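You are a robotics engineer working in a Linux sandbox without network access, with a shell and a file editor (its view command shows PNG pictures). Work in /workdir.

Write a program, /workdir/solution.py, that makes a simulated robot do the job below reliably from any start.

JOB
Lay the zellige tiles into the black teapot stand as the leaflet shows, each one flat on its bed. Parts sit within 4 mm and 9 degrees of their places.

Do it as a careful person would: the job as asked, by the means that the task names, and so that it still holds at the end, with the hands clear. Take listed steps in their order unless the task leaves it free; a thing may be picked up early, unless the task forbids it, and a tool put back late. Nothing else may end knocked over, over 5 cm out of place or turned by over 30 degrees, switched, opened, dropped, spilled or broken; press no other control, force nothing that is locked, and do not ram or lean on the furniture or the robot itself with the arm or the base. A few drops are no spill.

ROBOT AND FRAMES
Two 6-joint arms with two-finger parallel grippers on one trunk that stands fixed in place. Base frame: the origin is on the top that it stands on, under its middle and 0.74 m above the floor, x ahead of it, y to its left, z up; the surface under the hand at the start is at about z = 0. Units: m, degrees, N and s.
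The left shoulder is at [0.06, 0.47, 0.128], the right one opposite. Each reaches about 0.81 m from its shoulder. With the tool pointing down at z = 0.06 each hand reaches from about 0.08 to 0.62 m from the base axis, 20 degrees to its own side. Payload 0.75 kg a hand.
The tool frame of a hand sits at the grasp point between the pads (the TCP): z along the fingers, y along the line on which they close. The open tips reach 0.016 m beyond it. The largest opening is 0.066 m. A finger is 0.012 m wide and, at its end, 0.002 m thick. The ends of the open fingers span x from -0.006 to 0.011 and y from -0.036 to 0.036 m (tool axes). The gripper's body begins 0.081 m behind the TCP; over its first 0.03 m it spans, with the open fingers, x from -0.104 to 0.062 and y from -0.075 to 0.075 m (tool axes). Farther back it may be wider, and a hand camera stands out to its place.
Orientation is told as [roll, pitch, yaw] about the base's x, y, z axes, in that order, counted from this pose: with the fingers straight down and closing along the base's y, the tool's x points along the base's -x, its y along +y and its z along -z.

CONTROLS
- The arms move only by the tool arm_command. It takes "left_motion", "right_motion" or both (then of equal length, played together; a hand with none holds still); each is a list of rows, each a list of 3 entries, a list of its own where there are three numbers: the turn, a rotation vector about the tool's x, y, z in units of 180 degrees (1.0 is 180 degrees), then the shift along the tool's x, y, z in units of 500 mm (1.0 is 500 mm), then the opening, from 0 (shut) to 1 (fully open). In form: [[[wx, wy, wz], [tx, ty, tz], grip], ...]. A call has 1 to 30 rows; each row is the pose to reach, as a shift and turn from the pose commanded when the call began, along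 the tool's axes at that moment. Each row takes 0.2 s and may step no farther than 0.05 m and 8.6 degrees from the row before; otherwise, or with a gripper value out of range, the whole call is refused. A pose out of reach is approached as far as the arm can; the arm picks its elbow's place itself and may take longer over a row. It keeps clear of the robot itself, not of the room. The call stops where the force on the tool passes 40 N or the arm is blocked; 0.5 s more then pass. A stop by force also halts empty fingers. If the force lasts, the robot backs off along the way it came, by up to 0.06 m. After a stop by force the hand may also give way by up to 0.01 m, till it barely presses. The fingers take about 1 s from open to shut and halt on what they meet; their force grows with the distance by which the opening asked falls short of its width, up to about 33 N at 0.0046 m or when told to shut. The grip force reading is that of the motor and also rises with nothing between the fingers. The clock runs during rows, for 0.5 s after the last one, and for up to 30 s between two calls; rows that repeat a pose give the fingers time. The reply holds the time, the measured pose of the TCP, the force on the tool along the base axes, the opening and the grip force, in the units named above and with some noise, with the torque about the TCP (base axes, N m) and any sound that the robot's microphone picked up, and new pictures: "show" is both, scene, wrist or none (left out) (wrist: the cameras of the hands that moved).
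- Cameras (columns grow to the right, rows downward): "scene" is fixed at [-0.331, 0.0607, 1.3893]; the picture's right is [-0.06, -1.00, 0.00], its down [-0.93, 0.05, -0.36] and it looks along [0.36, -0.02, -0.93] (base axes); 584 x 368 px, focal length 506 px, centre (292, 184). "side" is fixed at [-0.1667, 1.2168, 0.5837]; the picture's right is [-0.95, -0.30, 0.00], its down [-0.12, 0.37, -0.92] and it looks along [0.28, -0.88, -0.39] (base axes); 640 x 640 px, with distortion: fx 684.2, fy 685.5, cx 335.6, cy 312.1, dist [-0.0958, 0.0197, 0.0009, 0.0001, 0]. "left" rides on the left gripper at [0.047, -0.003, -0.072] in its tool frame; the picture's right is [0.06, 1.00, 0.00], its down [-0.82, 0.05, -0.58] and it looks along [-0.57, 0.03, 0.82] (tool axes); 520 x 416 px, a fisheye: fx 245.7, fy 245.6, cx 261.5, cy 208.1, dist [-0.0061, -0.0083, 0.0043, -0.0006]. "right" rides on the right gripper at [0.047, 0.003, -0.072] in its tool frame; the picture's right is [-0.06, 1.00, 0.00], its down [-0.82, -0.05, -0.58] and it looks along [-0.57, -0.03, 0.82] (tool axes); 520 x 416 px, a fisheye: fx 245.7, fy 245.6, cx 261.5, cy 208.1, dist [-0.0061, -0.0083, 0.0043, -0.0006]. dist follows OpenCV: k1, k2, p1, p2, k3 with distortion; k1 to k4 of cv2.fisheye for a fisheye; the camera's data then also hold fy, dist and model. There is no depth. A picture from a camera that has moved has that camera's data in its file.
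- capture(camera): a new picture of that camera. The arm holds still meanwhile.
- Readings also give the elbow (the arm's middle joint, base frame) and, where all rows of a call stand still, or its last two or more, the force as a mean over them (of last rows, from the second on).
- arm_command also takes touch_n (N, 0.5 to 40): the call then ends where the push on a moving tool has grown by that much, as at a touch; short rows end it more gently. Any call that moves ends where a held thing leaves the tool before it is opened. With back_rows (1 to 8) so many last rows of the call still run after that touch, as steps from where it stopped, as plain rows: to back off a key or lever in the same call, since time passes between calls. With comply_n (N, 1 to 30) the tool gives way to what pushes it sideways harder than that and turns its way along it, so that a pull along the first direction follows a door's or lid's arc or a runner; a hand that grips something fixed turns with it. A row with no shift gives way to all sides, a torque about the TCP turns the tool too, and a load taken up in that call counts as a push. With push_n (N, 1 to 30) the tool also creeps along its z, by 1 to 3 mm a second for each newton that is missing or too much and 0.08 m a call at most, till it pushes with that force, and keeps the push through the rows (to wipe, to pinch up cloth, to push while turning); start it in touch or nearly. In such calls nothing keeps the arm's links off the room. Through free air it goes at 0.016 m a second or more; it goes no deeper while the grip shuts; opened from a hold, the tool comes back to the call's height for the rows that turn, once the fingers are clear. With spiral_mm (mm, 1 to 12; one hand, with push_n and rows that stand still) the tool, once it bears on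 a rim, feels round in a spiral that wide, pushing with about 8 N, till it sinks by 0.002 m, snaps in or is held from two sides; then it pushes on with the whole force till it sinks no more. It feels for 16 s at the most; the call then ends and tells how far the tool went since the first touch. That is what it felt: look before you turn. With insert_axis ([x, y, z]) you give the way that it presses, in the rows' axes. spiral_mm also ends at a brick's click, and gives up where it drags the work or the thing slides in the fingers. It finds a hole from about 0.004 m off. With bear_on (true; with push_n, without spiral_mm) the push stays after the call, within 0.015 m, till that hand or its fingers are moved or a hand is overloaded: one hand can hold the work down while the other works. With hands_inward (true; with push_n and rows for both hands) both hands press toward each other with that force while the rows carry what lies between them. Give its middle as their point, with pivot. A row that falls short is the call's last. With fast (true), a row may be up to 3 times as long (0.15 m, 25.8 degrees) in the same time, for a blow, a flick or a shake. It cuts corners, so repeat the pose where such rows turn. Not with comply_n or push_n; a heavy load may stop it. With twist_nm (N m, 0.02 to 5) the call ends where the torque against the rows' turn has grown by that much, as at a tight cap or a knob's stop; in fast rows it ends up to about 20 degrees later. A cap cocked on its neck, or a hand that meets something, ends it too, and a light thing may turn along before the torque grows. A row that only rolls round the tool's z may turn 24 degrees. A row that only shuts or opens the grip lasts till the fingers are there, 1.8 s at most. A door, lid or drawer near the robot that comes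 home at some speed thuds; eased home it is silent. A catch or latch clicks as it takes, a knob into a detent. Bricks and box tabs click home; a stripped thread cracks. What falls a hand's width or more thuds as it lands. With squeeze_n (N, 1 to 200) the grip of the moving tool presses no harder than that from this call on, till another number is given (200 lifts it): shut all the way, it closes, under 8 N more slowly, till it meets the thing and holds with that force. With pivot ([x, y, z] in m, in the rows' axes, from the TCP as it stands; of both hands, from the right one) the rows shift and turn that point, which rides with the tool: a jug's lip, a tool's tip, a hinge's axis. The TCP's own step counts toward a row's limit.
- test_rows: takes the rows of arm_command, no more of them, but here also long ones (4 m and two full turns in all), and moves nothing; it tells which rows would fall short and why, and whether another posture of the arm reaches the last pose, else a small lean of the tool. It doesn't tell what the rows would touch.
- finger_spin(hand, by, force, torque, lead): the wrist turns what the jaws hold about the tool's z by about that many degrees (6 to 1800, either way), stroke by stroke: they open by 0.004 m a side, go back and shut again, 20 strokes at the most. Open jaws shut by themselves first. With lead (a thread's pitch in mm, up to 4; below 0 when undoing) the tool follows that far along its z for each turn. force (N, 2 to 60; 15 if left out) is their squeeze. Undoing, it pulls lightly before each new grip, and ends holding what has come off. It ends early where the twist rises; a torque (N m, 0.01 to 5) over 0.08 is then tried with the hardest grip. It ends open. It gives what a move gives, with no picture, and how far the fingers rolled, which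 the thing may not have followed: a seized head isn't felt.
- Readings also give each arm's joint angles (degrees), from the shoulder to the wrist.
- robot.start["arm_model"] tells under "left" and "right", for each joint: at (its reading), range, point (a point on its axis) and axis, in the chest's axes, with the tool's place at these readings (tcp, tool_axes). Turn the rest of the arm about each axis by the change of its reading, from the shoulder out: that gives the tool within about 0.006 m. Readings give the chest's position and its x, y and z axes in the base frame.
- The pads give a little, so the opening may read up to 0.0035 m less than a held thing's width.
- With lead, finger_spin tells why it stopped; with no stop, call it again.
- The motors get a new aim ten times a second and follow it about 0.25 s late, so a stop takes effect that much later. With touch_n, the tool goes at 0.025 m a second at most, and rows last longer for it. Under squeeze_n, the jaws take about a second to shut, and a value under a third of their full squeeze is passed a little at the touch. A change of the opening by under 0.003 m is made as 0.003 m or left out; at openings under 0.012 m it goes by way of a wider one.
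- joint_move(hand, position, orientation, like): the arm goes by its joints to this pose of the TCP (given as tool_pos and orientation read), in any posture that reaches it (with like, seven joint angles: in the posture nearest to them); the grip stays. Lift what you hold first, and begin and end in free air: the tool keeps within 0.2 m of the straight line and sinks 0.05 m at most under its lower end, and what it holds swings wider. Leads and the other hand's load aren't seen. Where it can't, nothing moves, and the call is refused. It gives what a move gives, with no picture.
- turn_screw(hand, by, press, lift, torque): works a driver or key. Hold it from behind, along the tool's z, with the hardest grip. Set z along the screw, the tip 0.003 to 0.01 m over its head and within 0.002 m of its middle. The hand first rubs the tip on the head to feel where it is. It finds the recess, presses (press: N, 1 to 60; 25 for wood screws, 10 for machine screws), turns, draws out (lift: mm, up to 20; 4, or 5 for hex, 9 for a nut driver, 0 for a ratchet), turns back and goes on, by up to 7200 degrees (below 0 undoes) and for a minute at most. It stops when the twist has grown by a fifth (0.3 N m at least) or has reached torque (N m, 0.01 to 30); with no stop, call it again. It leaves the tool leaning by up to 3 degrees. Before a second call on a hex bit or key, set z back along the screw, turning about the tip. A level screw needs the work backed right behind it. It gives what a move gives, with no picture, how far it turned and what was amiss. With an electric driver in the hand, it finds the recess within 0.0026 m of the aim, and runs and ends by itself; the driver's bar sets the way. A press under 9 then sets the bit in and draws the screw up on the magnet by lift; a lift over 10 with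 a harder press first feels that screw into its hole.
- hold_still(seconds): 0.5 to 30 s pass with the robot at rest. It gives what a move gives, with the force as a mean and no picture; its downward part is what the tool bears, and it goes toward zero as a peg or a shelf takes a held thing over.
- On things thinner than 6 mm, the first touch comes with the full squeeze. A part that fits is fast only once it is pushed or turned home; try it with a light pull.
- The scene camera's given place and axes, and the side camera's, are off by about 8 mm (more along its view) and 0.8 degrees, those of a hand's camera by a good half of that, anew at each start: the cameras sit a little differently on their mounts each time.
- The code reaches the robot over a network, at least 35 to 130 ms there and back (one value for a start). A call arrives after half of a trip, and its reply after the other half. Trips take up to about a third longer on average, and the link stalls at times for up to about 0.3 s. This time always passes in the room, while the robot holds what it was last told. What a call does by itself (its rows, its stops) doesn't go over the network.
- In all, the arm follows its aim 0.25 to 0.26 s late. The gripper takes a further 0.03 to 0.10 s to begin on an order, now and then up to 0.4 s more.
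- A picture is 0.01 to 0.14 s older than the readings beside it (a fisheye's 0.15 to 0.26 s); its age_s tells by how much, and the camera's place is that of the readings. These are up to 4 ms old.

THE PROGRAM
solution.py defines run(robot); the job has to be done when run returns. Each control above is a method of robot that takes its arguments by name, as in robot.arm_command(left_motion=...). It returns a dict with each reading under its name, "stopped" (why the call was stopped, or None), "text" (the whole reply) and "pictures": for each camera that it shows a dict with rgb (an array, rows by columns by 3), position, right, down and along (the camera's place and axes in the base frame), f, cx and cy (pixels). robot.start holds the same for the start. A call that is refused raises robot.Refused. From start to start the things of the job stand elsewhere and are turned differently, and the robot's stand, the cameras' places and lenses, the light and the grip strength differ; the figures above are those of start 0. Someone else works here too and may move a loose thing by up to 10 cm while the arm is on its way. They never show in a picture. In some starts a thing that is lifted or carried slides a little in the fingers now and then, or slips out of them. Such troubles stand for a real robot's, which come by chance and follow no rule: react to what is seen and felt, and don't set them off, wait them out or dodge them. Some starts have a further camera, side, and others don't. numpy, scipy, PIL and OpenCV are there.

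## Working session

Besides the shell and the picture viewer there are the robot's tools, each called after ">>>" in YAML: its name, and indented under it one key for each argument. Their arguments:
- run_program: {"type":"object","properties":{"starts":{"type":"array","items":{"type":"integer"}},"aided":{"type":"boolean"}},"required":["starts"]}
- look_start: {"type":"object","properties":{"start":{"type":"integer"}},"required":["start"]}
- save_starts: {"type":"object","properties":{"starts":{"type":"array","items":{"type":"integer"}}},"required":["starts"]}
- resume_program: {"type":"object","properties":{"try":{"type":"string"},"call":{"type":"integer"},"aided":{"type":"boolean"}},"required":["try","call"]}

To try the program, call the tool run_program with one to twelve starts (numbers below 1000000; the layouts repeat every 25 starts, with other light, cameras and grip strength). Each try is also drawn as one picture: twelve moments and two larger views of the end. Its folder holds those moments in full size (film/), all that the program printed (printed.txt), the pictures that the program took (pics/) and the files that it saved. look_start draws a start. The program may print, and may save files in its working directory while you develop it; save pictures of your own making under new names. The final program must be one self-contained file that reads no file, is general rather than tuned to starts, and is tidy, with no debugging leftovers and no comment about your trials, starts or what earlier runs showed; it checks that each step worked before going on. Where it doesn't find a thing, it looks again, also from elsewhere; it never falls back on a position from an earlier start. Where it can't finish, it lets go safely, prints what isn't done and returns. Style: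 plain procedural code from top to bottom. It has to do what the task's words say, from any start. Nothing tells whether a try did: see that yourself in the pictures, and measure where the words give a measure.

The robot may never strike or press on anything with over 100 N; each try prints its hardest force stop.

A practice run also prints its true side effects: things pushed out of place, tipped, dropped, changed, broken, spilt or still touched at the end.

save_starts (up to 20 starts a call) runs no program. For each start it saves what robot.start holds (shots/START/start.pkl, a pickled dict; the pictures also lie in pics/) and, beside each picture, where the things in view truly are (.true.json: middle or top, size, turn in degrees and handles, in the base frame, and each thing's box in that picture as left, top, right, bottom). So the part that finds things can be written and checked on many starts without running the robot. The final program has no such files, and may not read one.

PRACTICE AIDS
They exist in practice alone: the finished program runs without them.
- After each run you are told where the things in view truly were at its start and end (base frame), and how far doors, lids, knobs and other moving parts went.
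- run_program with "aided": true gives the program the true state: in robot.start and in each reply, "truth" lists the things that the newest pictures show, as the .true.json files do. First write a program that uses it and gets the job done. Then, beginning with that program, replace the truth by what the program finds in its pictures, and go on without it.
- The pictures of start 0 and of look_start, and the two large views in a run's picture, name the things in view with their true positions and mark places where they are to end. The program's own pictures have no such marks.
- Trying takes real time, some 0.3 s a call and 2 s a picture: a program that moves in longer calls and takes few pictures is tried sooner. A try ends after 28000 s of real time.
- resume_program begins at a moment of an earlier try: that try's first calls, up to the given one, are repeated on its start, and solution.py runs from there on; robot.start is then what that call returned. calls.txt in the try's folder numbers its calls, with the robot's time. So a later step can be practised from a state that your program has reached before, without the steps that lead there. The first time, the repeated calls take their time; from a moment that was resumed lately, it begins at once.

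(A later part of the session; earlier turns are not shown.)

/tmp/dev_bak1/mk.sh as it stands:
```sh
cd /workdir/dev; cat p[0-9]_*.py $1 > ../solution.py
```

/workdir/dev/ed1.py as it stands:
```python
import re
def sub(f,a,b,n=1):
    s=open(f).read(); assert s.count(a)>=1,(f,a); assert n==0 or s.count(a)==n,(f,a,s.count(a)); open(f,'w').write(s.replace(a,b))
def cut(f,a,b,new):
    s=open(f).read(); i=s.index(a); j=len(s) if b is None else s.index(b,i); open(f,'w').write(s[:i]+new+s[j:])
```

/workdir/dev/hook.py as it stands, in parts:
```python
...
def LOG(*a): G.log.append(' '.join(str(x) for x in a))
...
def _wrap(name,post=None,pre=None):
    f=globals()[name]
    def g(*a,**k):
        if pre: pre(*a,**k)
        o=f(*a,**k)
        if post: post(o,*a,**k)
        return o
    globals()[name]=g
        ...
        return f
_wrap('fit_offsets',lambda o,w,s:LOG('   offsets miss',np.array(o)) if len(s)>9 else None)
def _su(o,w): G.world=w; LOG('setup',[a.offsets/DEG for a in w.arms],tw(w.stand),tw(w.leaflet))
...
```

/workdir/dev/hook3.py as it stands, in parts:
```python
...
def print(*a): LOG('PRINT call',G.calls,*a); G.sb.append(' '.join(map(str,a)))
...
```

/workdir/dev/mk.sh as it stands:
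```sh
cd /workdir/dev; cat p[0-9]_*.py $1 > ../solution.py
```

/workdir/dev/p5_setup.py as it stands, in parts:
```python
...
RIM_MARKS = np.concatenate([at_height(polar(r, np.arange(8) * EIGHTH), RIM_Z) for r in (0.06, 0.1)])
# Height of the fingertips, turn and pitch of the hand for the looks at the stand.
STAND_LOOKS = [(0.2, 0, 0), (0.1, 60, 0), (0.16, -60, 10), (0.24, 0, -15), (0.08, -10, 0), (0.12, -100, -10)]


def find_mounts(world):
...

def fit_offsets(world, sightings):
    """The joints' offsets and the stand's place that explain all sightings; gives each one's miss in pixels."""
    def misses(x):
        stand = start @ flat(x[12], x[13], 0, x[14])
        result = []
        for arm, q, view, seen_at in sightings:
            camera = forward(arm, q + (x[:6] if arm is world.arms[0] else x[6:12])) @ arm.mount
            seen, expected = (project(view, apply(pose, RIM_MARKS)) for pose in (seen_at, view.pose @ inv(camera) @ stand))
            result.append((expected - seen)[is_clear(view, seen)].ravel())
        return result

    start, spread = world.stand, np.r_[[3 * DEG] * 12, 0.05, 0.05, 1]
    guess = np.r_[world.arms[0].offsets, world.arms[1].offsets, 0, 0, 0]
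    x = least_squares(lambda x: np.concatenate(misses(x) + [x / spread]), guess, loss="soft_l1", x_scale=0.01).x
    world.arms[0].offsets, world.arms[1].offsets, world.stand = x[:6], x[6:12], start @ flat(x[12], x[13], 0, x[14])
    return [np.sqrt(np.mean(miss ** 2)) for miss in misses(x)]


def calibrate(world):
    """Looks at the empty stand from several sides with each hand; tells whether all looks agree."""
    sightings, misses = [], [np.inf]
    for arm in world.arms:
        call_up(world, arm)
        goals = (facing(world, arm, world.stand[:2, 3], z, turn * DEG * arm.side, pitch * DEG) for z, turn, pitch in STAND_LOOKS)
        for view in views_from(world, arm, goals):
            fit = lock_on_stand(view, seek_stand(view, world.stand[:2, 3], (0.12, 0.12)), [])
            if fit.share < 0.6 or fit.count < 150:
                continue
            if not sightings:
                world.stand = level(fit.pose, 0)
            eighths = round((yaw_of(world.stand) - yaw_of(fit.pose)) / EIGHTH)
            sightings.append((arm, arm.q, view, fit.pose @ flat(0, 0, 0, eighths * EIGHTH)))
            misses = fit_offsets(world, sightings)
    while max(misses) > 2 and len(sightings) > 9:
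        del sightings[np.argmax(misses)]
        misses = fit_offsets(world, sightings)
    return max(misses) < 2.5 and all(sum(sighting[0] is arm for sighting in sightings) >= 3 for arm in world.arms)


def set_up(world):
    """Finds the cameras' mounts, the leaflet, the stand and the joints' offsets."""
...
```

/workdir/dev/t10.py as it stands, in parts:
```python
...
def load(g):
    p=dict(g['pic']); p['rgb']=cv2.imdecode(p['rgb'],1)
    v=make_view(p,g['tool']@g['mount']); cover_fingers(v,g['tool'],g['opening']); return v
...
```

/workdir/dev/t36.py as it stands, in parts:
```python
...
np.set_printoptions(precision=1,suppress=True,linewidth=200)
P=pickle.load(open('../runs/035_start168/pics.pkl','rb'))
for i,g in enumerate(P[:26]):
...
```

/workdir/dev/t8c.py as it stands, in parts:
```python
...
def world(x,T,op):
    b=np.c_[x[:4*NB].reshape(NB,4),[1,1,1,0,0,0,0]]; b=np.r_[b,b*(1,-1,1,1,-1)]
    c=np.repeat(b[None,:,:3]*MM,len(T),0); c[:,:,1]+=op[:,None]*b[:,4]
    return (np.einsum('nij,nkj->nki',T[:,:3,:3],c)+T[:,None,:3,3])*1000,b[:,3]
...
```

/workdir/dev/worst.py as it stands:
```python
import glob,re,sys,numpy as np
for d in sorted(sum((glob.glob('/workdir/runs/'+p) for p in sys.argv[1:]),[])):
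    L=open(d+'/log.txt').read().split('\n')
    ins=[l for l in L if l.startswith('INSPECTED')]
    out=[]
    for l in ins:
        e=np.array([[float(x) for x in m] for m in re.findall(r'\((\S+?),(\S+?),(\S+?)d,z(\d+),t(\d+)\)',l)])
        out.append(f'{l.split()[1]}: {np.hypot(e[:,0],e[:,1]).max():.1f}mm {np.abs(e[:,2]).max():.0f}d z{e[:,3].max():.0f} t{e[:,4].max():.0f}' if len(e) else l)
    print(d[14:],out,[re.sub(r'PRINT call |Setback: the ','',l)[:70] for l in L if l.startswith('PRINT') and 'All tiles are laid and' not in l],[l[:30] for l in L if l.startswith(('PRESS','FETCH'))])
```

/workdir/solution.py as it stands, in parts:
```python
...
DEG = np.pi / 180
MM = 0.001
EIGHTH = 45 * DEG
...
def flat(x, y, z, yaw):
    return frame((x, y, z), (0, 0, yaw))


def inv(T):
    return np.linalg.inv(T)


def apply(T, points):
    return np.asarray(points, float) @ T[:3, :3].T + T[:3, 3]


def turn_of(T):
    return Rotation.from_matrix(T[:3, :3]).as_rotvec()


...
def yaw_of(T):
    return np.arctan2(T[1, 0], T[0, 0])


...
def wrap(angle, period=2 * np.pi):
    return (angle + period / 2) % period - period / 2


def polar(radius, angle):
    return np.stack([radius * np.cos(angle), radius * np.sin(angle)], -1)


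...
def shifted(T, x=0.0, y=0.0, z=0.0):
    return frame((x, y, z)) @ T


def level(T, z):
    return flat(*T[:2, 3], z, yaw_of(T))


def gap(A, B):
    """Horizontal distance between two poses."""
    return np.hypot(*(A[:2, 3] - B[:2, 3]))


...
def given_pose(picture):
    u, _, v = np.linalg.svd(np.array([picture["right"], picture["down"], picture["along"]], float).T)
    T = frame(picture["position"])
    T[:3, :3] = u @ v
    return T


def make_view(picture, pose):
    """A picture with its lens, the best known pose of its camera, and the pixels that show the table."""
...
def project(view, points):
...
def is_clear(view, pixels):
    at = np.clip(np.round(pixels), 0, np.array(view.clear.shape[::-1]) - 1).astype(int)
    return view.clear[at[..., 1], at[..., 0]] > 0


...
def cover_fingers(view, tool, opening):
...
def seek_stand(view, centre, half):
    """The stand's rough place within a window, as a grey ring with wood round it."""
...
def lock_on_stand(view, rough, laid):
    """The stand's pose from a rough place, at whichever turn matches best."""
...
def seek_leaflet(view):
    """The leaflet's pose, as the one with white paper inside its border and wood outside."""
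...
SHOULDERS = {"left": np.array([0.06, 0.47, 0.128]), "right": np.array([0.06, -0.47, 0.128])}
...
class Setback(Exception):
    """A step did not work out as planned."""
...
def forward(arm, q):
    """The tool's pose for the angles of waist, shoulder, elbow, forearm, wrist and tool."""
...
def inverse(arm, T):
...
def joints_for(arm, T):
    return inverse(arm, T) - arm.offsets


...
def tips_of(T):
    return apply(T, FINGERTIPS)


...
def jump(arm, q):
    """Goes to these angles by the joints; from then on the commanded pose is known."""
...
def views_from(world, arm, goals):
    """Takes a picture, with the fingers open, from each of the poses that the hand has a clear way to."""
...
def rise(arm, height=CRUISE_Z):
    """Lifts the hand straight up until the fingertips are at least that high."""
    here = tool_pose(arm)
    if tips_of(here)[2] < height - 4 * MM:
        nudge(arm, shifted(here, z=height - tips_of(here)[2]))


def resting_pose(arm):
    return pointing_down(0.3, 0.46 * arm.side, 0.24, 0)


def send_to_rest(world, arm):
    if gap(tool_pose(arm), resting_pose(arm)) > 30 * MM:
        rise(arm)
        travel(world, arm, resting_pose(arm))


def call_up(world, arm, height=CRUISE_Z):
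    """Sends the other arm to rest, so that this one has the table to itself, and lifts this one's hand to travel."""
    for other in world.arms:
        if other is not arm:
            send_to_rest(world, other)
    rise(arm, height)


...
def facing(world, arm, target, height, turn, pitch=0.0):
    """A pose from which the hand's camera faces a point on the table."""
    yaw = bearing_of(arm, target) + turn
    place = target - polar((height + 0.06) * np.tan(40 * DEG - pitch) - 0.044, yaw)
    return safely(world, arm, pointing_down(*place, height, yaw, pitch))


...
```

```bash
cd /workdir/dev; rm -rf /tmp/dev_bak6; mkdir /tmp/dev_bak6; cp p[0-9]_*.py /tmp/dev_bak6/; cat > e.py <<'E'
from ed1 import *
f='p5_setup.py'
sub(f,'''# Height of the fingertips, turn and pitch of the hand for the looks at the stand.
STAND_LOOKS = [(0.2, 0, 0), (0.1, 60, 0), (0.16, -60, 10), (0.24, 0, -15), (0.08, -10, 0), (0.12, -100, -10)]
''','''# Height of the fingertips, turn and pitch of the hand for the looks at the stand, the high ones first.
STAND_LOOKS = [(0.2, 0, 0), (0.24, 0, -15), (0.16, -60, 10), (0.12, -100, -10), (0.1, 60, 0), (0.08, -10, 0)]
''')
cut(f,'def fit_offsets',None,'''def fit_offsets(world, sightings):
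    """Adopts the joints' offsets and the stand's place that explain all sightings; tells whether there are such.

    There are none if the stand was moved between two sightings, unless the fingertips were far from where they are read.
    """
    def tool(x, arm, q):
        return forward(arm, q + (x[:6] if arm is world.arms[0] else x[6:12]))

    def stand(x):
        return world.stand @ flat(x[12], x[13], 0, x[14])

    def misses(x):
        result = []
        for arm, q, view, seen_at in sightings:
            poses = seen_at, view.pose @ inv(tool(x, arm, q) @ arm.mount) @ stand(x)
            seen, expected = (project(view, apply(pose, RIM_MARKS)) for pose in poses)
            result.append((expected - seen)[is_clear(view, seen)].ravel())
        return result

    spread = np.r_[[3 * DEG] * 12, 0.05, 0.05, 1]
    guess = np.r_[world.arms[0].offsets, world.arms[1].offsets, 0, 0, 0]
    x = least_squares(lambda x: np.concatenate(misses(x) + [x / spread]), guess, loss="soft_l1", x_scale=0.01).x
    shifts = np.array([tips_of(tool(x, arm, q)) - tips_of(forward(arm, q)) for arm, q, _, _ in sightings])
    if max(np.sqrt(np.mean(miss ** 2)) for miss in misses(x)) > 2 or np.any(np.abs(shifts) > (35 * MM, 35 * MM, 15 * MM)):
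        return False
    world.arms[0].offsets, world.arms[1].offsets, world.stand = x[:6], x[6:12], stand(x)
    return True


def calibrate(world):
    """Looks at the empty stand from several sides with each hand, and finds the joints' offsets from the looks that agree."""
    sightings = []
    for arm in world.arms:
        call_up(world, arm)
        goals = (facing(world, arm, world.stand[:2, 3], z, turn * DEG * arm.side, pitch * DEG) for z, turn, pitch in STAND_LOOKS)
        for view in views_from(world, arm, goals):
            fit = lock_on_stand(view, seek_stand(view, world.stand[:2, 3], (0.12, 0.12)), [])
            if fit.share < 0.6 or fit.count < 150:
                continue
            if not sightings:
                world.stand = level(fit.pose, 0)
            eighths = round((yaw_of(world.stand) - yaw_of(fit.pose)) / EIGHTH)
            sighting = (arm, arm.q, view, fit.pose @ flat(0, 0, 0, eighths * EIGHTH))
            if fit_offsets(world, sightings + [sighting]):
                sightings.append(sighting)
        if sum(sighting[0] is arm for sighting in sightings) < 3:
            raise Setback(f"the {arm.name} hand's looks at the teapot stand do not agree")
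        send_to_rest(world, arm)


def overview(world):
    """The scene camera's picture, and the stand's rough place in it."""
    picture = world.robot.capture(camera="scene")["pictures"]["scene"]
    view = make_view(picture, given_pose(picture))
    return view, seek_stand(view, (0.3, 0), (0.18, 0.28))


def set_up(world):
    """Finds the cameras' mounts, the leaflet, the stand and the joints' offsets."""
    for arm in world.arms:
        rise(arm, 0.15)
    find_mounts(world)
    for arm in world.arms:
        jump(arm, joints_for(arm, resting_pose(arm)))
    view, seen_from_above = overview(world)
    world.stand, world.leaflet = seen_from_above, seek_leaflet(view)
    calibrate(world)
    if gap(overview(world)[1], seen_from_above) > 9 * MM:
        raise Setback("the teapot stand was moved while the hands looked at it")
    error = world.stand[:2, 3] - seen_from_above[:2, 3]
    world.leaflet = shifted(world.leaflet, *error * (np.linalg.norm(error) < 45 * MM))
    world.stand = flat(*world.stand[:2, 3], 0, wrap(yaw_of(world.stand), EIGHTH))
    world.ready = True


''')
E
tail -c 300 p5_setup.py | cat -A | tail -5; head -c 100 p6_tiles.py | cat -A | head -4; python e.py; sh mk.sh; python lint.py 130; grep -n -B3 -A3 "finding the loose tiles" ../solution.py | cat -A | cut -c1-80
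```

```text
se Setback("the teapot stand could not be located")$
    error = world.stand[:2, 3] - seen_from_above[:2, 3]$
    world.leaflet = shifted(world.leaflet, *error * (np.linalg.norm(error) < 45 * MM))$
    world.stand = flat(*world.stand[:2, 3], 0, wrap(yaw_of(world.stand), EIGHTH))$
    world.ready = True$
$
$
# ---------------------------------------------------------------- finding the loose tiles$
$
UNUSED run
BLANKS 877 ------ finding the loose tiles
1792 lines
874-$
875-$
876-$
877:# ---------------------------------------------------------------- finding t
878-$
879-CELL = 1.5 * MM$
880-# Where the fingertips go for a survey (x, y on the arm's own side) and how 
```

```bash
cd /workdir/dev; cat > t37.py <<'E'
import sys,pickle,glob
sys.path.insert(0,'/workdir')
from solution import *
np.set_printoptions(precision=1,suppress=True,linewidth=200)
rows=[]
for f in sorted(glob.glob('../runs/035_*/nud.pkl')):
    N=pickle.load(open(f,'rb'))
    for r in N:
        if not r['lay']: continue
        kind,s0=r['lay']; k=r['settle']-s0
        r['k']=k; r['kind']=kind; r['run']=f.split('/')[2]
        rows.append(r)
import collections
for kind in ('white','green','blue'):
  for k in (3,4,5,6):
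    R=[r for r in rows if r['kind']==kind and r['k']==k]
    if not R: continue
    E=[]
    for r in R:
        g=tips_of(r['goal']); out=g[:2]-r['stand'][:2,3]; out/=np.linalg.norm(out)
        e=tips_of(r['T1'])-g; b=tips_of(r['T0'])-g
        E.append((b[:2]@out*1000,e[:2]@out*1000,(e[0]*-out[1]+e[1]*out[0])*1000,e[2]*1000,turn_of(r['T1']@inv(r['goal']))[2]/DEG))
    E=np.array(E)
    print(kind,k,len(E),'mean',E.mean(0),'sd',E.std(0),'min',E.min(0),'max',E.max(0))
    if kind=='white':
        for i in np.argsort(E[:,1])[:3]: print('     ',R[i]['run'],R[i]['call'],E[i],'dq want',(R[i]['want']-R[i]['q0'])/DEG,'got',(R[i]['q1']-R[i]['q0'])/DEG)
E
python t37.py; python worst.py '035_*' 2>&1 | tail; cd ..; python dev/worst.py '035_*'; python dev/push.py 2>&1 | tail -20
```

```text
white 3 84 mean [ 4.   0.1  0.  -0.9 -0. ] sd [4.  1.1 0.9 1.5 0.2] min [-2.1 -2.1 -1.5 -5.9 -0.6] max [9.6 3.  3.1 4.4 0.4]
      035_start155 521 [-1.6 -2.1  0.5 -0.5 -0.2] dq want [ 0.  -0.2  0.   0.2  0.5  0. ] got [-0.1  0.1 -0.5  0.3  0.4 -0.3]
      035_start164 484 [ 0.9 -2.  -0.6 -0.3  0.3] dq want [-0.1 -0.3  0.   0.   0.   0. ] got [-0.  -0.1 -0.3 -0.2 -0.2  0.1]
      035_start193 457 [ 0.8 -1.8 -0.5 -3.7  0.1] dq want [-0.3 -0.6  0.   0.   0.3  0. ] got [-0.3 -0.3  0.2 -0.1  0.4 -0.3]
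white 4 61 mean [-0.1 -0.1  0.1  0.  -0. ] sd [0.8 0.7 0.7 1.3 0.2] min [-1.6 -1.6 -1.7 -3.2 -0.4] max [2.3 2.3 2.7 4.2 0.4]
      035_start155 495 [ 1.5 -1.6 -0.1 -1.   0.4] dq want [0.  0.  0.3 0.  0.  0. ] got [-0.1  0.1  0.4 -0.   0.2 -0. ]
      035_start164 460 [ 0.6 -1.6  0.2  1.6 -0.2] dq want [ 0.   0.  -0.2  0.   0.   0. ] got [ 0.1  0.  -0.5 -0.   0.2  0.1]
      035_start155 496 [-1.6 -1.5  0.2 -1.1  0.2] dq want [ 0.   0.  -0.3  0.2  0.   0. ] got [-0.1  0.1 -0.1  0.2  0.1  0.1]
white 5 149 mean [-0.  -0.   0.1 -0.4  0. ] sd [0.8 0.8 0.7 1.6 0.2] min [-3.  -1.9 -3.  -4.9 -0.5] max [2.9 2.5 2.7 4.1 0.4]
      035_start168 520 [ 0.4 -1.9  0.5 -1.5  0. ] dq want [0.  0.4 0.  0.  0.  0. ] got [-0.   0.5  0.3  0.1  0.1  0. ]
      035_start155 526 [-0.3 -1.7  0.1  2.5  0. ] dq want [ 0.   0.   0.8  0.2 -0.9  0. ] got [-0.  -0.   0.4  0.  -0.9 -0. ]
      035_start193 553 [ 0.5 -1.6 -3.   0.3 -0.1] dq want [ 0.   0.4  0.   0.  -0.3  0. ] got [-0.   0.8 -0.8 -0.3 -0.4  0. ]
green 3 47 mean [ 2.1 -0.3 -0.  -1.6  0. ] sd [2.9 1.2 0.7 2.8 0.2] min [-2.3 -3.  -1.3 -9.9 -0.3] max [6.7 2.  2.  2.9 0.5]
green 4 34 mean [-0.   0.  -0.1 -0.2 -0. ] sd [1.1 0.9 0.9 1.5 0.1] min [-2.7 -2.1 -1.9 -3.5 -0.3] max [2.  2.  2.4 2.5 0.3]
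green 5 24 mean [-0.   0.1 -0.   0.4  0. ] sd [0.8 0.8 0.6 1.5 0.1] min [-1.5 -1.5 -0.9 -2.  -0.2] max [2.  2.  1.1 4.1 0.2]
green 6 79 mean [-0.1 -0.3  0.1 -0.9  0. ] sd [0.8 1.  0.7 1.7 0.1] min [-2.7 -2.4 -1.3 -5.4 -0.2] max [3.2 1.9 1.9 3.8 0.6]
blue 3 41 mean [ 2.5 -0.2  0.1 -1.   0. ] sd [3.2 1.3 0.8 2.6 0.2] min [ -3.1  -3.1  -1.5 -10.4  -0.4] max [7.1 2.6 2.1 3.5 0.5]
blue 4 23 mean [-0.3 -0.3 -0.3 -0.2 -0.1] sd [0.9 0.8 0.9 1.4 0.2] min [-2.1 -2.1 -2.  -2.8 -0.5] max [1.1 1.1 1.  2.2 0.2]
blue 5 22 mean [-0.  -0.1 -0.   0.5 -0. ] sd [0.5 0.8 0.7 1.5 0.2] min [-1.4 -1.4 -1.7 -3.6 -0.4] max [0.7 1.3 1.3 3.6 0.4]
blue 6 74 mean [-0.1 -0.   0.2 -1.4 -0.1] sd [0.7 0.9 0.9 2.4 0.2] min [-3.  -2.  -2.1 -9.4 -0.5] max [2.7 2.4 2.7 1.9 0.4]
035_start155 ['17: 1.9mm 3d z25 t0'] ['90 star tile is not where it was.'] []
035_start164 ['17: 2.7mm 1d z25 t0'] [] []
035_start168 ['17: 2.1mm 2d z25 t0'] ['43 right arm did not get there: stopped in row 21 (right hand): the fo'] []
035_start189 ['17: 2.9mm 2d z25 t0'] [] []
035_start193 ['17: 2.1mm 3d z25 t0'] [] []
035_start155 ['17: 1.9mm 3d z25 t0'] ['90 star tile is not where it was.'] []
035_start164 ['17: 2.7mm 1d z25 t0'] [] []
035_start168 ['17: 2.1mm 2d z25 t0'] ['43 right arm did not get there: stopped in row 21 (right hand): the fo'] []
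035_start189 ['17: 2.9mm 2d z25 t0'] [] []
035_start193 ['17: 2.1mm 3d z25 t0'] [] []
Traceback (most recent call last):
  File "/workdir/dev/push.py", line 23, in <module>
    a=np.array([r[2]['e'][:2] for r in R]); b=np.array([r[3][:2] for r in R]); n=np.hypot(*b.T)
                                                                                 ~~~~~~~~^^^^^^
TypeError: hypot() takes from 2 to 3 positional arguments but 0 were given
```

```bash
cd /workdir/dev; python - <<'E'
s=open('p5_setup.py').read().rstrip('\n')+'\n'; open('p5_setup.py','w').write(s)
from ed1 import *
sub('hook.py',"""_wrap('fit_offsets',lambda o,w,s:LOG('   offsets miss',np.array(o)) if len(s)>9 else None)""",
"""_wrap('fit_offsets',lambda o,w,s:LOG('   offsets',o,len(s),'shift',np.abs([tips_of(forward(a,q+a.offsets))-tips_of(forward(a,q)) for a,q,_,_ in s]).max(0)*1000))
_wrap('overview',lambda o,w:LOG('   overview',o[1][:2,3]*1000))""")
E
sh mk.sh; python lint.py 130; sh mk.sh hook.py
```

```text
UNUSED run
1790 lines
```

>>> run_program:
  starts: [168,216,9,38,218,102]
  aided: true

```text
start 168: the program ran to its end; ended at 955 s after 641 calls; force stops 0; side effects: none; picture: runs/036_start168/film.png
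truly, at the start (base frame, m): teapot stand middle [0.268, 0.041, 0.013], turned 89.0 degrees; star tile middle [0.553, -0.219, 0.008], turned 76.0 degrees; petal tile middle [0.117, 0.348, 0.008], turned 144.0 degrees; diamond tile middle [0.516, 0.48, 0.008], turned 158.0 degrees; diamond tile middle [0.373, 0.425, 0.008], turned 40.0 degrees; petal tile middle [0.386, 0.252, 0.008], turned 28.0 degrees; diamond tile middle [0.466, -0.24, 0.008], turned 151.0 degrees; diamond tile middle [0.432, 0.022, 0.008], turned -151.0 degrees; diamond tile middle [0.28, 0.321, 0.008], turned -127.0 degrees; petal tile middle [0.237, -0.212, 0.008], turned -137.0 degrees; diamond tile middle [0.233, 0.462, 0.008], turned 106.0 degrees; petal tile middle [0.218, 0.279, 0.008], turned -6.0 degrees; diamond tile middle [0.436, -0.455, 0.008], turned 96.0 degrees; diamond tile middle [0.267, -0.362, 0.008], turned 106.0 degrees; petal tile middle [0.365, -0.177, 0.008], turned 134.0 degrees; petal tile middle [0.301, -0.183, 0.008], turned 39.0 degrees
truly, at the end (base frame, m): teapot stand middle [0.268, 0.041, 0.013], turned 89.0 degrees; star tile middle [0.267, 0.041, 0.025], turned 136.0 degrees; petal tile middle [0.31, 0.06, 0.025], turned 22.0 degrees; diamond tile middle [0.269, 0.1, 0.025], turned 89.0 degrees; diamond tile middle [0.226, 0.084, 0.025], turned -45.0 degrees; petal tile middle [0.31, 0.024, 0.025], turned -22.0 degrees; diamond tile middle [0.209, 0.04, 0.025], turned 178.0 degrees; diamond tile middle [0.327, 0.042, 0.025], turned 180.0 degrees; diamond tile middle [0.308, -0.001, 0.025], turned 135.0 degrees; petal tile middle [0.25, -0.002, 0.025], turned -113.0 degrees; diamond tile middle [0.31, 0.083, 0.025], turned -136.0 degrees; petal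 tile middle [0.286, -0.003, 0.025], turned -68.0 degrees; diamond tile middle [0.225, -0.002, 0.025], turned -136.0 degrees; diamond tile middle [0.266, -0.018, 0.025], turned 88.0 degrees; petal tile middle [0.286, 0.085, 0.025], turned 67.0 degrees; petal tile middle [0.224, 0.022, 0.025], turned -158.0 degrees
laid 17 cpu 36 setbacks 1

start 216: the program ran to its end; ended at 970 s after 674 calls; force stops 0; side effects: none; picture: runs/036_start216/film.png
truly, at the start (base frame, m): teapot stand middle [0.272, -0.129, 0.013], turned -84.0 degrees; star tile middle [0.464, -0.245, 0.008], turned -64.0 degrees; petal tile middle [0.129, 0.074, 0.008], turned 93.0 degrees; diamond tile middle [0.078, 0.115, 0.008], turned -108.0 degrees; diamond tile middle [0.362, 0.041, 0.008], turned -180.0 degrees; petal tile middle [0.144, 0.35, 0.008], turned 0.0 degrees; diamond tile middle [0.32, -0.525, 0.008], turned 84.0 degrees; diamond tile middle [0.055, -0.104, 0.008], turned 100.0 degrees; diamond tile middle [0.197, 0.063, 0.008], turned 170.0 degrees; petal tile middle [0.217, -0.597, 0.008], turned 131.0 degrees; diamond tile middle [0.316, 0.189, 0.008], turned -80.0 degrees; petal tile middle [0.313, 0.285, 0.008], turned 125.0 degrees; diamond tile middle [0.468, 0.005, 0.008], turned 158.0 degrees; diamond tile middle [0.427, -0.478, 0.008], turned 92.0 degrees; petal tile middle [0.273, -0.442, 0.008], turned -33.0 degrees; petal tile middle [0.469, -0.352, 0.008], turned -12.0 degrees
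truly, at the end (base frame, m): teapot stand middle [0.272, -0.129, 0.013], turned -84.0 degrees; star tile middle [0.273, -0.129, 0.025], turned -39.0 degrees; petal tile middle [0.313, -0.107, 0.025], turned 28.0 degrees; diamond tile middle [0.329, -0.125, 0.025], turned -175.0 degrees; diamond tile middle [0.214, -0.135, 0.025], turned -174.0 degrees; petal tile middle [0.226, -0.117, 0.025], turned 163.0 degrees; diamond tile middle [0.31, -0.084, 0.025], turned -131.0 degrees; diamond tile middle [0.266, -0.074, 0.025], turned 96.0 degrees; diamond tile middle [0.236, -0.176, 0.025], turned -129.0 degrees; petal tile middle [0.259, -0.174, 0.025], turned -107.0 degrees; diamond tile middle [0.227, -0.093, 0.025], turned -38.0 degrees; petal tile middle [0.295, -0.172, 0.025], turned -62.0 degrees; diamond tile middle [0.318, -0.167, 0.025], turned 141.0 degrees; diamond tile middle [0.279, -0.187, 0.025], turned 97.0 degrees; petal tile middle [0.318, -0.144, 0.025], turned -16.0 degrees; petal tile middle [0.25, -0.088, 0.025], turned 117.0 degrees
laid 17 cpu 38 setbacks 1

start 9: the program ran to its end; ended at 1017 s after 705 calls; force stops 0; side effects: none; picture: runs/036_start9/film.png
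truly, at the start (base frame, m): teapot stand middle [0.285, 0.1, 0.013], turned -90.0 degrees; star tile middle [0.144, -0.149, 0.008], turned 141.0 degrees; petal tile middle [0.378, 0.601, 0.008], turned -104.0 degrees; diamond tile middle [0.127, 0.161, 0.008], turned -41.0 degrees; diamond tile middle [0.308, 0.248, 0.008], turned -131.0 degrees; petal tile middle [0.387, 0.269, 0.008], turned -140.0 degrees; diamond tile middle [0.332, -0.364, 0.008], turned 164.0 degrees; diamond tile middle [0.464, 0.183, 0.008], turned -16.0 degrees; diamond tile middle [0.131, 0.303, 0.008], turned -56.0 degrees; petal tile middle [0.244, -0.087, 0.008], turned -118.0 degrees; diamond tile middle [0.565, 0.45, 0.008], turned -98.0 degrees; petal tile middle [0.417, 0.347, 0.008], turned -167.0 degrees; diamond tile middle [0.35, -0.046, 0.008], turned -9.0 degrees; diamond tile middle [0.26, -0.269, 0.008], turned 86.0 degrees; petal tile middle [0.087, -0.243, 0.008], turned 138.0 degrees; petal tile middle [0.333, -0.287, 0.008], turned -147.0 degrees
truly, at the end (base frame, m): teapot stand middle [0.285, 0.1, 0.013], turned -90.0 degrees; star tile middle [0.284, 0.101, 0.025], turned 135.0 degrees; petal tile middle [0.241, 0.081, 0.025], turned -158.0 degrees; diamond tile middle [0.326, 0.06, 0.025], turned -45.0 degrees; diamond tile middle [0.244, 0.142, 0.025], turned 134.0 degrees; petal tile middle [0.242, 0.118, 0.025], turned 157.0 degrees; diamond tile middle [0.285, 0.041, 0.025], turned -90.0 degrees; diamond tile middle [0.326, 0.143, 0.025], turned 45.0 degrees; diamond tile middle [0.285, 0.158, 0.025], turned -90.0 degrees; petal tile middle [0.267, 0.057, 0.025], turned -112.0 degrees; diamond tile middle [0.342, 0.102, 0.025], turned 179.0 degrees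; petal tile middle [0.266, 0.143, 0.025], turned 112.0 degrees; diamond tile middle [0.227, 0.1, 0.025], turned -1.0 degrees; diamond tile middle [0.244, 0.06, 0.025], turned 45.0 degrees; petal tile middle [0.302, 0.143, 0.025], turned 67.0 degrees; petal tile middle [0.328, 0.12, 0.025], turned 22.0 degrees
laid 17 cpu 37 setbacks 2

start 38: the program ran to its end; ended at 989 s after 670 calls; force stops 0; side effects: none; picture: runs/036_start38/film.png
truly, at the start (base frame, m): teapot stand middle [0.333, -0.002, 0.013], turned -73.0 degrees; star tile middle [0.142, 0.1, 0.008], turned 68.0 degrees; petal tile middle [0.247, 0.256, 0.008], turned -106.0 degrees; diamond tile middle [0.152, 0.306, 0.008], turned 28.0 degrees; diamond tile middle [0.324, 0.256, 0.008], turned 13.0 degrees; petal tile middle [0.076, 0.18, 0.008], turned -164.0 degrees; diamond tile middle [0.358, -0.35, 0.008], turned -107.0 degrees; diamond tile middle [0.079, -0.345, 0.008], turned 152.0 degrees; diamond tile middle [0.466, 0.225, 0.008], turned 27.0 degrees; petal tile middle [0.13, -0.003, 0.008], turned 107.0 degrees; diamond tile middle [0.184, 0.212, 0.008], turned 165.0 degrees; petal tile middle [0.548, 0.407, 0.008], turned 126.0 degrees; diamond tile middle [0.319, -0.184, 0.008], turned -174.0 degrees; diamond tile middle [0.194, -0.322, 0.008], turned -115.0 degrees; petal tile middle [0.3, -0.322, 0.008], turned -28.0 degrees; petal tile middle [0.226, -0.198, 0.008], turned -79.0 degrees
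truly, at the end (base frame, m): teapot stand middle [0.333, -0.002, 0.013], turned -73.0 degrees; star tile middle [0.334, -0.002, 0.025], turned 107.0 degrees; petal tile middle [0.369, 0.028, 0.025], turned 39.0 degrees; diamond tile middle [0.361, 0.048, 0.025], turned -120.0 degrees; diamond tile middle [0.282, 0.026, 0.025], turned -30.0 degrees; petal tile middle [0.288, 0.004, 0.025], turned 172.0 degrees; diamond tile middle [0.306, -0.056, 0.025], turned -119.0 degrees; diamond tile middle [0.385, -0.031, 0.025], turned 152.0 degrees; diamond tile middle [0.388, 0.015, 0.025], turned 19.0 degrees; petal tile middle [0.338, 0.045, 0.025], turned 84.0 degrees; diamond tile middle [0.317, 0.054, 0.025], turned 107.0 degrees; petal tile middle [0.303, 0.036, 0.025], turned 129.0 degrees; diamond tile middle [0.277, -0.02, 0.025], turned -163.0 degrees; diamond tile middle [0.351, -0.058, 0.025], turned -72.0 degrees; petal tile middle [0.329, -0.05, 0.025], turned -95.0 degrees; petal tile middle [0.297, -0.031, 0.025], turned -140.0 degrees
laid 17 cpu 36 setbacks 5

start 218: the program ran to its end; ended at 962 s after 678 calls; force stops 0; side effects: none; picture: runs/036_start218/film.png
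truly, at the start (base frame, m): teapot stand middle [0.268, 0.041, 0.013], turned 89.0 degrees; star tile middle [0.553, -0.219, 0.008], turned 76.0 degrees; petal tile middle [0.117, 0.348, 0.008], turned 144.0 degrees; diamond tile middle [0.515, 0.481, 0.008], turned 158.0 degrees; diamond tile middle [0.373, 0.425, 0.008], turned 40.0 degrees; petal tile middle [0.386, 0.252, 0.008], turned 28.0 degrees; diamond tile middle [0.466, -0.24, 0.008], turned 151.0 degrees; diamond tile middle [0.432, 0.022, 0.008], turned -151.0 degrees; diamond tile middle [0.28, 0.321, 0.008], turned -127.0 degrees; petal tile middle [0.237, -0.212, 0.008], turned -137.0 degrees; diamond tile middle [0.233, 0.462, 0.008], turned 106.0 degrees; petal tile middle [0.218, 0.279, 0.008], turned -6.0 degrees; diamond tile middle [0.436, -0.455, 0.008], turned 96.0 degrees; diamond tile middle [0.267, -0.362, 0.008], turned 106.0 degrees; petal tile middle [0.365, -0.177, 0.008], turned 134.0 degrees; petal tile middle [0.301, -0.183, 0.008], turned 39.0 degrees
truly, at the end (base frame, m): teapot stand middle [0.268, 0.041, 0.013], turned 89.0 degrees; star tile middle [0.268, 0.042, 0.025], turned 134.0 degrees; petal tile middle [0.312, 0.059, 0.025], turned 22.0 degrees; diamond tile middle [0.269, 0.101, 0.025], turned 89.0 degrees; diamond tile middle [0.227, 0.083, 0.025], turned -46.0 degrees; petal tile middle [0.312, 0.024, 0.025], turned -23.0 degrees; diamond tile middle [0.21, 0.04, 0.025], turned -180.0 degrees; diamond tile middle [0.325, 0.042, 0.025], turned 180.0 degrees; diamond tile middle [0.309, 0.0, 0.025], turned 136.0 degrees; petal tile middle [0.25, -0.002, 0.025], turned -114.0 degrees; diamond tile middle [0.31, 0.083, 0.025], turned 44.0 degrees; petal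 tile middle [0.285, -0.003, 0.025], turned -69.0 degrees; diamond tile middle [0.226, 0.0, 0.025], turned -135.0 degrees; diamond tile middle [0.267, -0.016, 0.025], turned 89.0 degrees; petal tile middle [0.287, 0.085, 0.025], turned 65.0 degrees; petal tile middle [0.224, 0.023, 0.025], turned -158.0 degrees
laid 17 cpu 36 setbacks 1

start 102: the program ran to its end; ended at 919 s after 625 calls; force stops 0; side effects: none; picture: runs/036_start102/film.png
truly, at the start (base frame, m): teapot stand middle [0.285, 0.0, 0.013], turned -90.0 degrees; star tile middle [0.276, -0.221, 0.008], turned 91.0 degrees; petal tile middle [0.298, 0.162, 0.008], turned 24.0 degrees; diamond tile middle [0.168, -0.141, 0.008], turned -8.0 degrees; diamond tile middle [0.199, 0.322, 0.008], turned -31.0 degrees; petal tile middle [0.179, 0.145, 0.008], turned 50.0 degrees; diamond tile middle [0.432, -0.436, 0.008], turned -158.0 degrees; diamond tile middle [0.228, -0.33, 0.008], turned -127.0 degrees; diamond tile middle [0.338, 0.364, 0.008], turned 74.0 degrees; petal tile middle [0.092, -0.102, 0.008], turned -69.0 degrees; diamond tile middle [0.432, -0.007, 0.008], turned -132.0 degrees; petal tile middle [0.16, 0.241, 0.008], turned -154.0 degrees; diamond tile middle [0.388, -0.206, 0.008], turned -68.0 degrees; diamond tile middle [0.294, -0.348, 0.008], turned -113.0 degrees; petal tile middle [0.354, -0.135, 0.008], turned -16.0 degrees; petal tile middle [0.323, -0.505, 0.008], turned -150.0 degrees
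truly, at the end (base frame, m): teapot stand middle [0.285, 0.0, 0.013], turned -90.0 degrees; star tile middle [0.285, 0.0, 0.025], turned 135.0 degrees; petal tile middle [0.329, 0.017, 0.025], turned 22.0 degrees; diamond tile middle [0.227, 0.001, 0.025], turned 0.0 degrees; diamond tile middle [0.244, 0.042, 0.025], turned -46.0 degrees; petal tile middle [0.241, 0.019, 0.025], turned 158.0 degrees; diamond tile middle [0.243, -0.042, 0.025], turned -136.0 degrees; diamond tile middle [0.344, 0.0, 0.025], turned 180.0 degrees; diamond tile middle [0.285, 0.059, 0.025], turned 90.0 degrees; petal tile middle [0.267, -0.043, 0.025], turned -113.0 degrees; diamond tile middle [0.327, 0.042, 0.025], turned -135.0 degrees; petal tile middle [0.266, 0.044, 0.025], turned 113.0 degrees; diamond tile middle [0.326, -0.042, 0.025], turned -45.0 degrees; diamond tile middle [0.284, -0.059, 0.025], turned -90.0 degrees; petal tile middle [0.329, -0.019, 0.025], turned -22.0 degrees; petal tile middle [0.241, -0.019, 0.025], turned -157.0 degrees
laid 17 cpu 34 setbacks 2
```

```bash
cd /workdir; python dev/worst.py '036_*'; grep -h "offsets\|overview" runs/036_start168/log.txt runs/036_start38/log.txt; grep -c "offsets False" runs/036_*/log.txt; grep -h "PRINT" runs/036_start38/log.txt runs/036_start9/log.txt runs/036_start102/log.txt | cut -c1-200
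```

```text
036_start102 ['17: 1.1mm 1d z25 t0'] ['492 white tile is not where it was.'] []
036_start168 ['17: 2.6mm 2d z25 t0'] [] []
036_start216 ['17: 3.2mm 2d z25 t0'] [] []
036_start218 ['17: 2.5mm 2d z25 t0'] [] []
036_start38 ['17: 2.5mm 2d z25 t0'] ['326 green tile is not where it was.', '603 right arm has no clear way.', '606 right arm has no clear way.', '611 right arm has no clear way.'] []
036_start9 ['16: 2.5mm 1d z25 t0'] ['402 green tile is not where it was.'] []
   overview [274.  26.]
   offsets True 1 shift [5.6 0.6 1.5]
   offsets True 2 shift [7.7 2.6 1.8]
   offsets True 3 shift [7.1 2.8 2.3]
   offsets True 4 shift [7.  3.3 2.9]
   offsets True 5 shift [6.8 2.8 3.4]
   offsets True 6 shift [6.8 2.7 3.3]
   offsets True 7 shift [5.7 4.2 3.3]
   offsets True 8 shift [5.3 3.  3.3]
   offsets True 9 shift [5.2 3.3 3.7]
   offsets True 10 shift [5.1 3.4 4.2]
   offsets True 11 shift [5.1 3.6 4.3]
   offsets True 12 shift [5.1 3.6 4.2]
   overview [274.  26.]
   overview [326. -10.]
   offsets True 1 shift [1.  9.4 1.8]
   offsets True 2 shift [ 1.9 11.1  2.9]
   offsets True 3 shift [ 3.1 10.8  3.3]
   offsets True 4 shift [ 4.2 11.4  2.2]
   offsets True 5 shift [ 5.4 11.7  2.3]
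   offsets True 6 shift [ 5.5 11.8  2.4]
   offsets True 7 shift [ 3.6 10.4  2.8]
   offsets True 8 shift [4.3 9.8 2.4]
   offsets True 9 shift [4.4 9.8 2.6]
   offsets True 10 shift [4.8 9.7 2.5]
   offsets True 11 shift [4.9 9.3 2.3]
   offsets True 12 shift [4.8 9.3 2.6]
   overview [326. -10.]
runs/036_start102/log.txt:0
runs/036_start168/log.txt:0
runs/036_start216/log.txt:0
runs/036_start218/log.txt:0
runs/036_start38/log.txt:0
runs/036_start9/log.txt:0
PRINT call 326 Setback: the green tile is not where it was.
PRINT call 603 Setback: the right arm has no clear way.
PRINT call 606 Setback: the right arm has no clear way.
PRINT call 611 Setback: the right arm has no clear way.
PRINT call 670 All tiles are laid and seated.
PRINT call 402 Setback: the green tile is not where it was.
PRINT call 705 All tiles are laid and seated.
PRINT call 492 Setback: the white tile is not where it was.
PRINT call 625 All tiles are laid and seated.
```

```bash
cd /workdir/dev; sh mk.sh; cat > t38.py <<'E'
import sys,pickle,glob,os
os.environ['OMP_NUM_THREADS']='1'
sys.path.insert(0,'/workdir')
from solution import *
from multiprocessing import Pool
np.set_printoptions(precision=1,suppress=True,linewidth=200)
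def load(f,n=12):
    P=pickle.load(open(f,'rb'))
    arms={n:SimpleNamespace(name=n,shoulder=SHOULDERS[n],offsets=np.zeros(6)) for n in SHOULDERS}
    nominal={}; S=[]
    for g in P:
        a=arms[g['arm']]; p=dict(g['pic']); 
        if a.name not in nominal: nominal[a.name]=inv(g['tool'])@given_pose(p)
        if abs(g['tool'][1,3])>0.39 and g['tool'][0,3]>0.27 and g['tool'][2,3]>0.12:
            if S: break
            continue
        if len(S)>=n: break
        p['rgb']=cv2.imdecode(p['rgb'],1); a.mount=g['mount']
        q=inverse(a,given_pose(p)@inv(nominal[a.name]))
        v=make_view(p,forward(a,q)@a.mount); cover_fingers(v,forward(a,q),g['opening'])
        st=[t for t in (g['truth'] or []) if 'stand' in t['name']]
        if not st: continue
        fit=lock_on_stand(v,seek_stand(v,st[0]['centre'][:2],(0.12,0.12)),[])
        if fit.share<.6 or fit.count<150: continue
        S.append((a,q,v,fit.pose))
    return list(arms.values()),S
def replay(arms,S,k=99,d=(0,0)):
    for a in arms: a.offsets=np.zeros(6)
    w=SimpleNamespace(arms=arms); acc=[]; flags=''; hist=[]
    for i,(a,q,v,pose) in enumerate(S):
        hist.append(tips_of(forward(a,q+a.offsets)))
        if i<k<99: pose=shifted(pose,*d)
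        if not acc: w.stand=level(pose,0)
        e=round((yaw_of(w.stand)-yaw_of(pose))/EIGHTH); s=(a,q,v,pose@flat(0,0,0,e*EIGHTH))
        ok=fit_offsets(w,acc+[s]); flags+='+' if ok else '-'
        if ok: acc.append(s)
    return flags,np.array(hist),[a.offsets for a in arms]
def job(f):
    arms,S=load(f); fl,h,o=replay(arms,S)
    ref=np.array([tips_of(forward(a,q+a.offsets)) for a,q,_,_ in S]); out=[f"{f.split('/')[2]} {fl} zerr {np.abs(h-ref)[:,2].max()*1000:.0f}"]
    if '036' in f:
        rng=np.random.default_rng(1)
        for k in (1,2,4,6,7,9):
            for r in (0.01,0.025,0.06):
                fl,h,_=replay(arms,S,k,polar(r,rng.random()*6.28)); out.append(f'   k{k} {r*1000:.0f}mm {fl} worst tip err {np.abs(h-ref).max(0)*1000}')
    return out
fs=['../runs/035_start168/pics.pkl','../runs/020_start9/pics.pkl','../runs/026_start38/pics.pkl']+sorted(glob.glob('../runs/03[23]_*/pics.pkl'))+sorted(glob.glob('../runs/036_*/pics.pkl'))[:2]
with Pool(os.cpu_count()) as p:
    for o in p.imap(job,fs): print('\n'.join(o),flush=True)
E
nproc; timeout 560 python t38.py
```

```text
2
035_start168 ++++----- zerr 2
020_start9 ++++--+----+ zerr 6
026_start38 ++++-------- zerr 1
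032_start114 ++++++++++++ zerr 3
032_start118 ++++++++++++ zerr 4
032_start119 ++++++++++++ zerr 3
032_start125 ++++++++++++ zerr 3
032_start126 ++++++++++++ zerr 2
032_start127 ++++++++++++ zerr 4
032_start128 ++++++++++++ zerr 3
032_start129 ++++++++++++ zerr 2
032_start130 ++++++++++++ zerr 2
032_start131 ++++++++++++ zerr 1
032_start132 ++++++++++++ zerr 2
032_start133 ++++++++++++ zerr 5
033_start134 ++++++++++++ zerr 3
033_start135 ++++++++++++ zerr 2
033_start136 ++++++++++++ zerr 8
033_start137 ++++++++++++ zerr 3
033_start138 ++++++++++++ zerr 2
033_start139 ++++++++++++ zerr 2
033_start140 ++++++++++++ zerr 3
033_start141 ++++++++++++ zerr 3
033_start142 ++++++++++++ zerr 5
033_start143 ++++++++++++ zerr 4
033_start144 ++++++++++++ zerr 2
033_start150 ++++++++++++ zerr 4
036_start102 ++++++++++++ zerr 5
   k1 10mm ++---+++++++ worst tip err [15.5 11.3  6.4]
   k1 25mm +--+-++++--- worst tip err [17.2 19.2 11.3]
   k1 60mm +----+------ worst tip err [19.8 23.6 18.9]
   k2 10mm ++-+-+++++++ worst tip err [17.8 11.1  7.8]
   k2 25mm ++---++-+--- worst tip err [17.  12.6 13.5]
   k2 60mm ++---+--+--- worst tip err [40.6 33.5 15.5]
   k4 10mm ++++-+++++++ worst tip err [15.5  9.1  4.6]
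   k4 25mm ++++-+++++-- worst tip err [18.6 16.1 11.8]
   k4 60mm ++++--+----- worst tip err [19.1 14.4 26.3]
   k6 10mm +++++++----- worst tip err [15.7  9.1  5.7]
   k6 25mm +++++++----- worst tip err [23.   9.1 14.2]
   k6 60mm ++++++------ worst tip err [15.2 10.1  6.2]
   k7 10mm +++++++++--- worst tip err [15.7  9.1  5.1]
   k7 25mm +++++++----- worst tip err [15.4  9.1  5.9]
   k7 60mm +++++++----- worst tip err [16.2  9.1  4.2]
   k9 10mm +++++++++--- worst tip err [15.6  9.1  5.1]
   k9 25mm +++++++++--- worst tip err [15.9  9.1  6.3]
   k9 60mm +++++++++--- worst tip err [15.5  9.3  4.9]
036_start168 ++++++++++++ zerr 2
   k1 10mm ++-+--++++++ worst tip err [11.2  7.2  4.5]
   k1 25mm ++----++++++ worst tip err [19.3 15.  10.7]
   k1 60mm +----+++---- worst tip err [48.9 30.   6.1]
   k2 10mm ++-+--++++++ worst tip err [8.1 8.3 4.6]
   k2 25mm ++----++++++ worst tip err [19.7 13.6  7.7]
   k2 60mm ++----++---- worst tip err [46.7 29.8  8.2]
   k4 10mm +++++-++++-+ worst tip err [6.9 7.6 2.1]
   k4 25mm ++++--++++++ worst tip err [18.3 12.7  2.7]
   k4 60mm ++++--+--+-- worst tip err [22.  15.9 17.6]
   k6 10mm ++++++++++++ worst tip err [7.  7.6 2.1]
   k6 25mm +++++++++--- worst tip err [23.4 19.2 17.3]
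   k6 60mm +++++++-++-+ worst tip err [19.8 12.5 14.1]
   k7 10mm ++++++++-+-- worst tip err [14.8  7.6  5. ]
   k7 25mm ++++++++---- worst tip err [34.  10.2 13.8]
   k7 60mm +++++++----- worst tip err [7.6 7.7 3.8]
   k9 10mm +++++++++--- worst tip err [7.1 7.6 2.6]
   k9 25mm +++++++++--- worst tip err [7.  7.8 2.1]
   k9 60mm +++++++++--- worst tip err [7.6 7.5 5.4]
```

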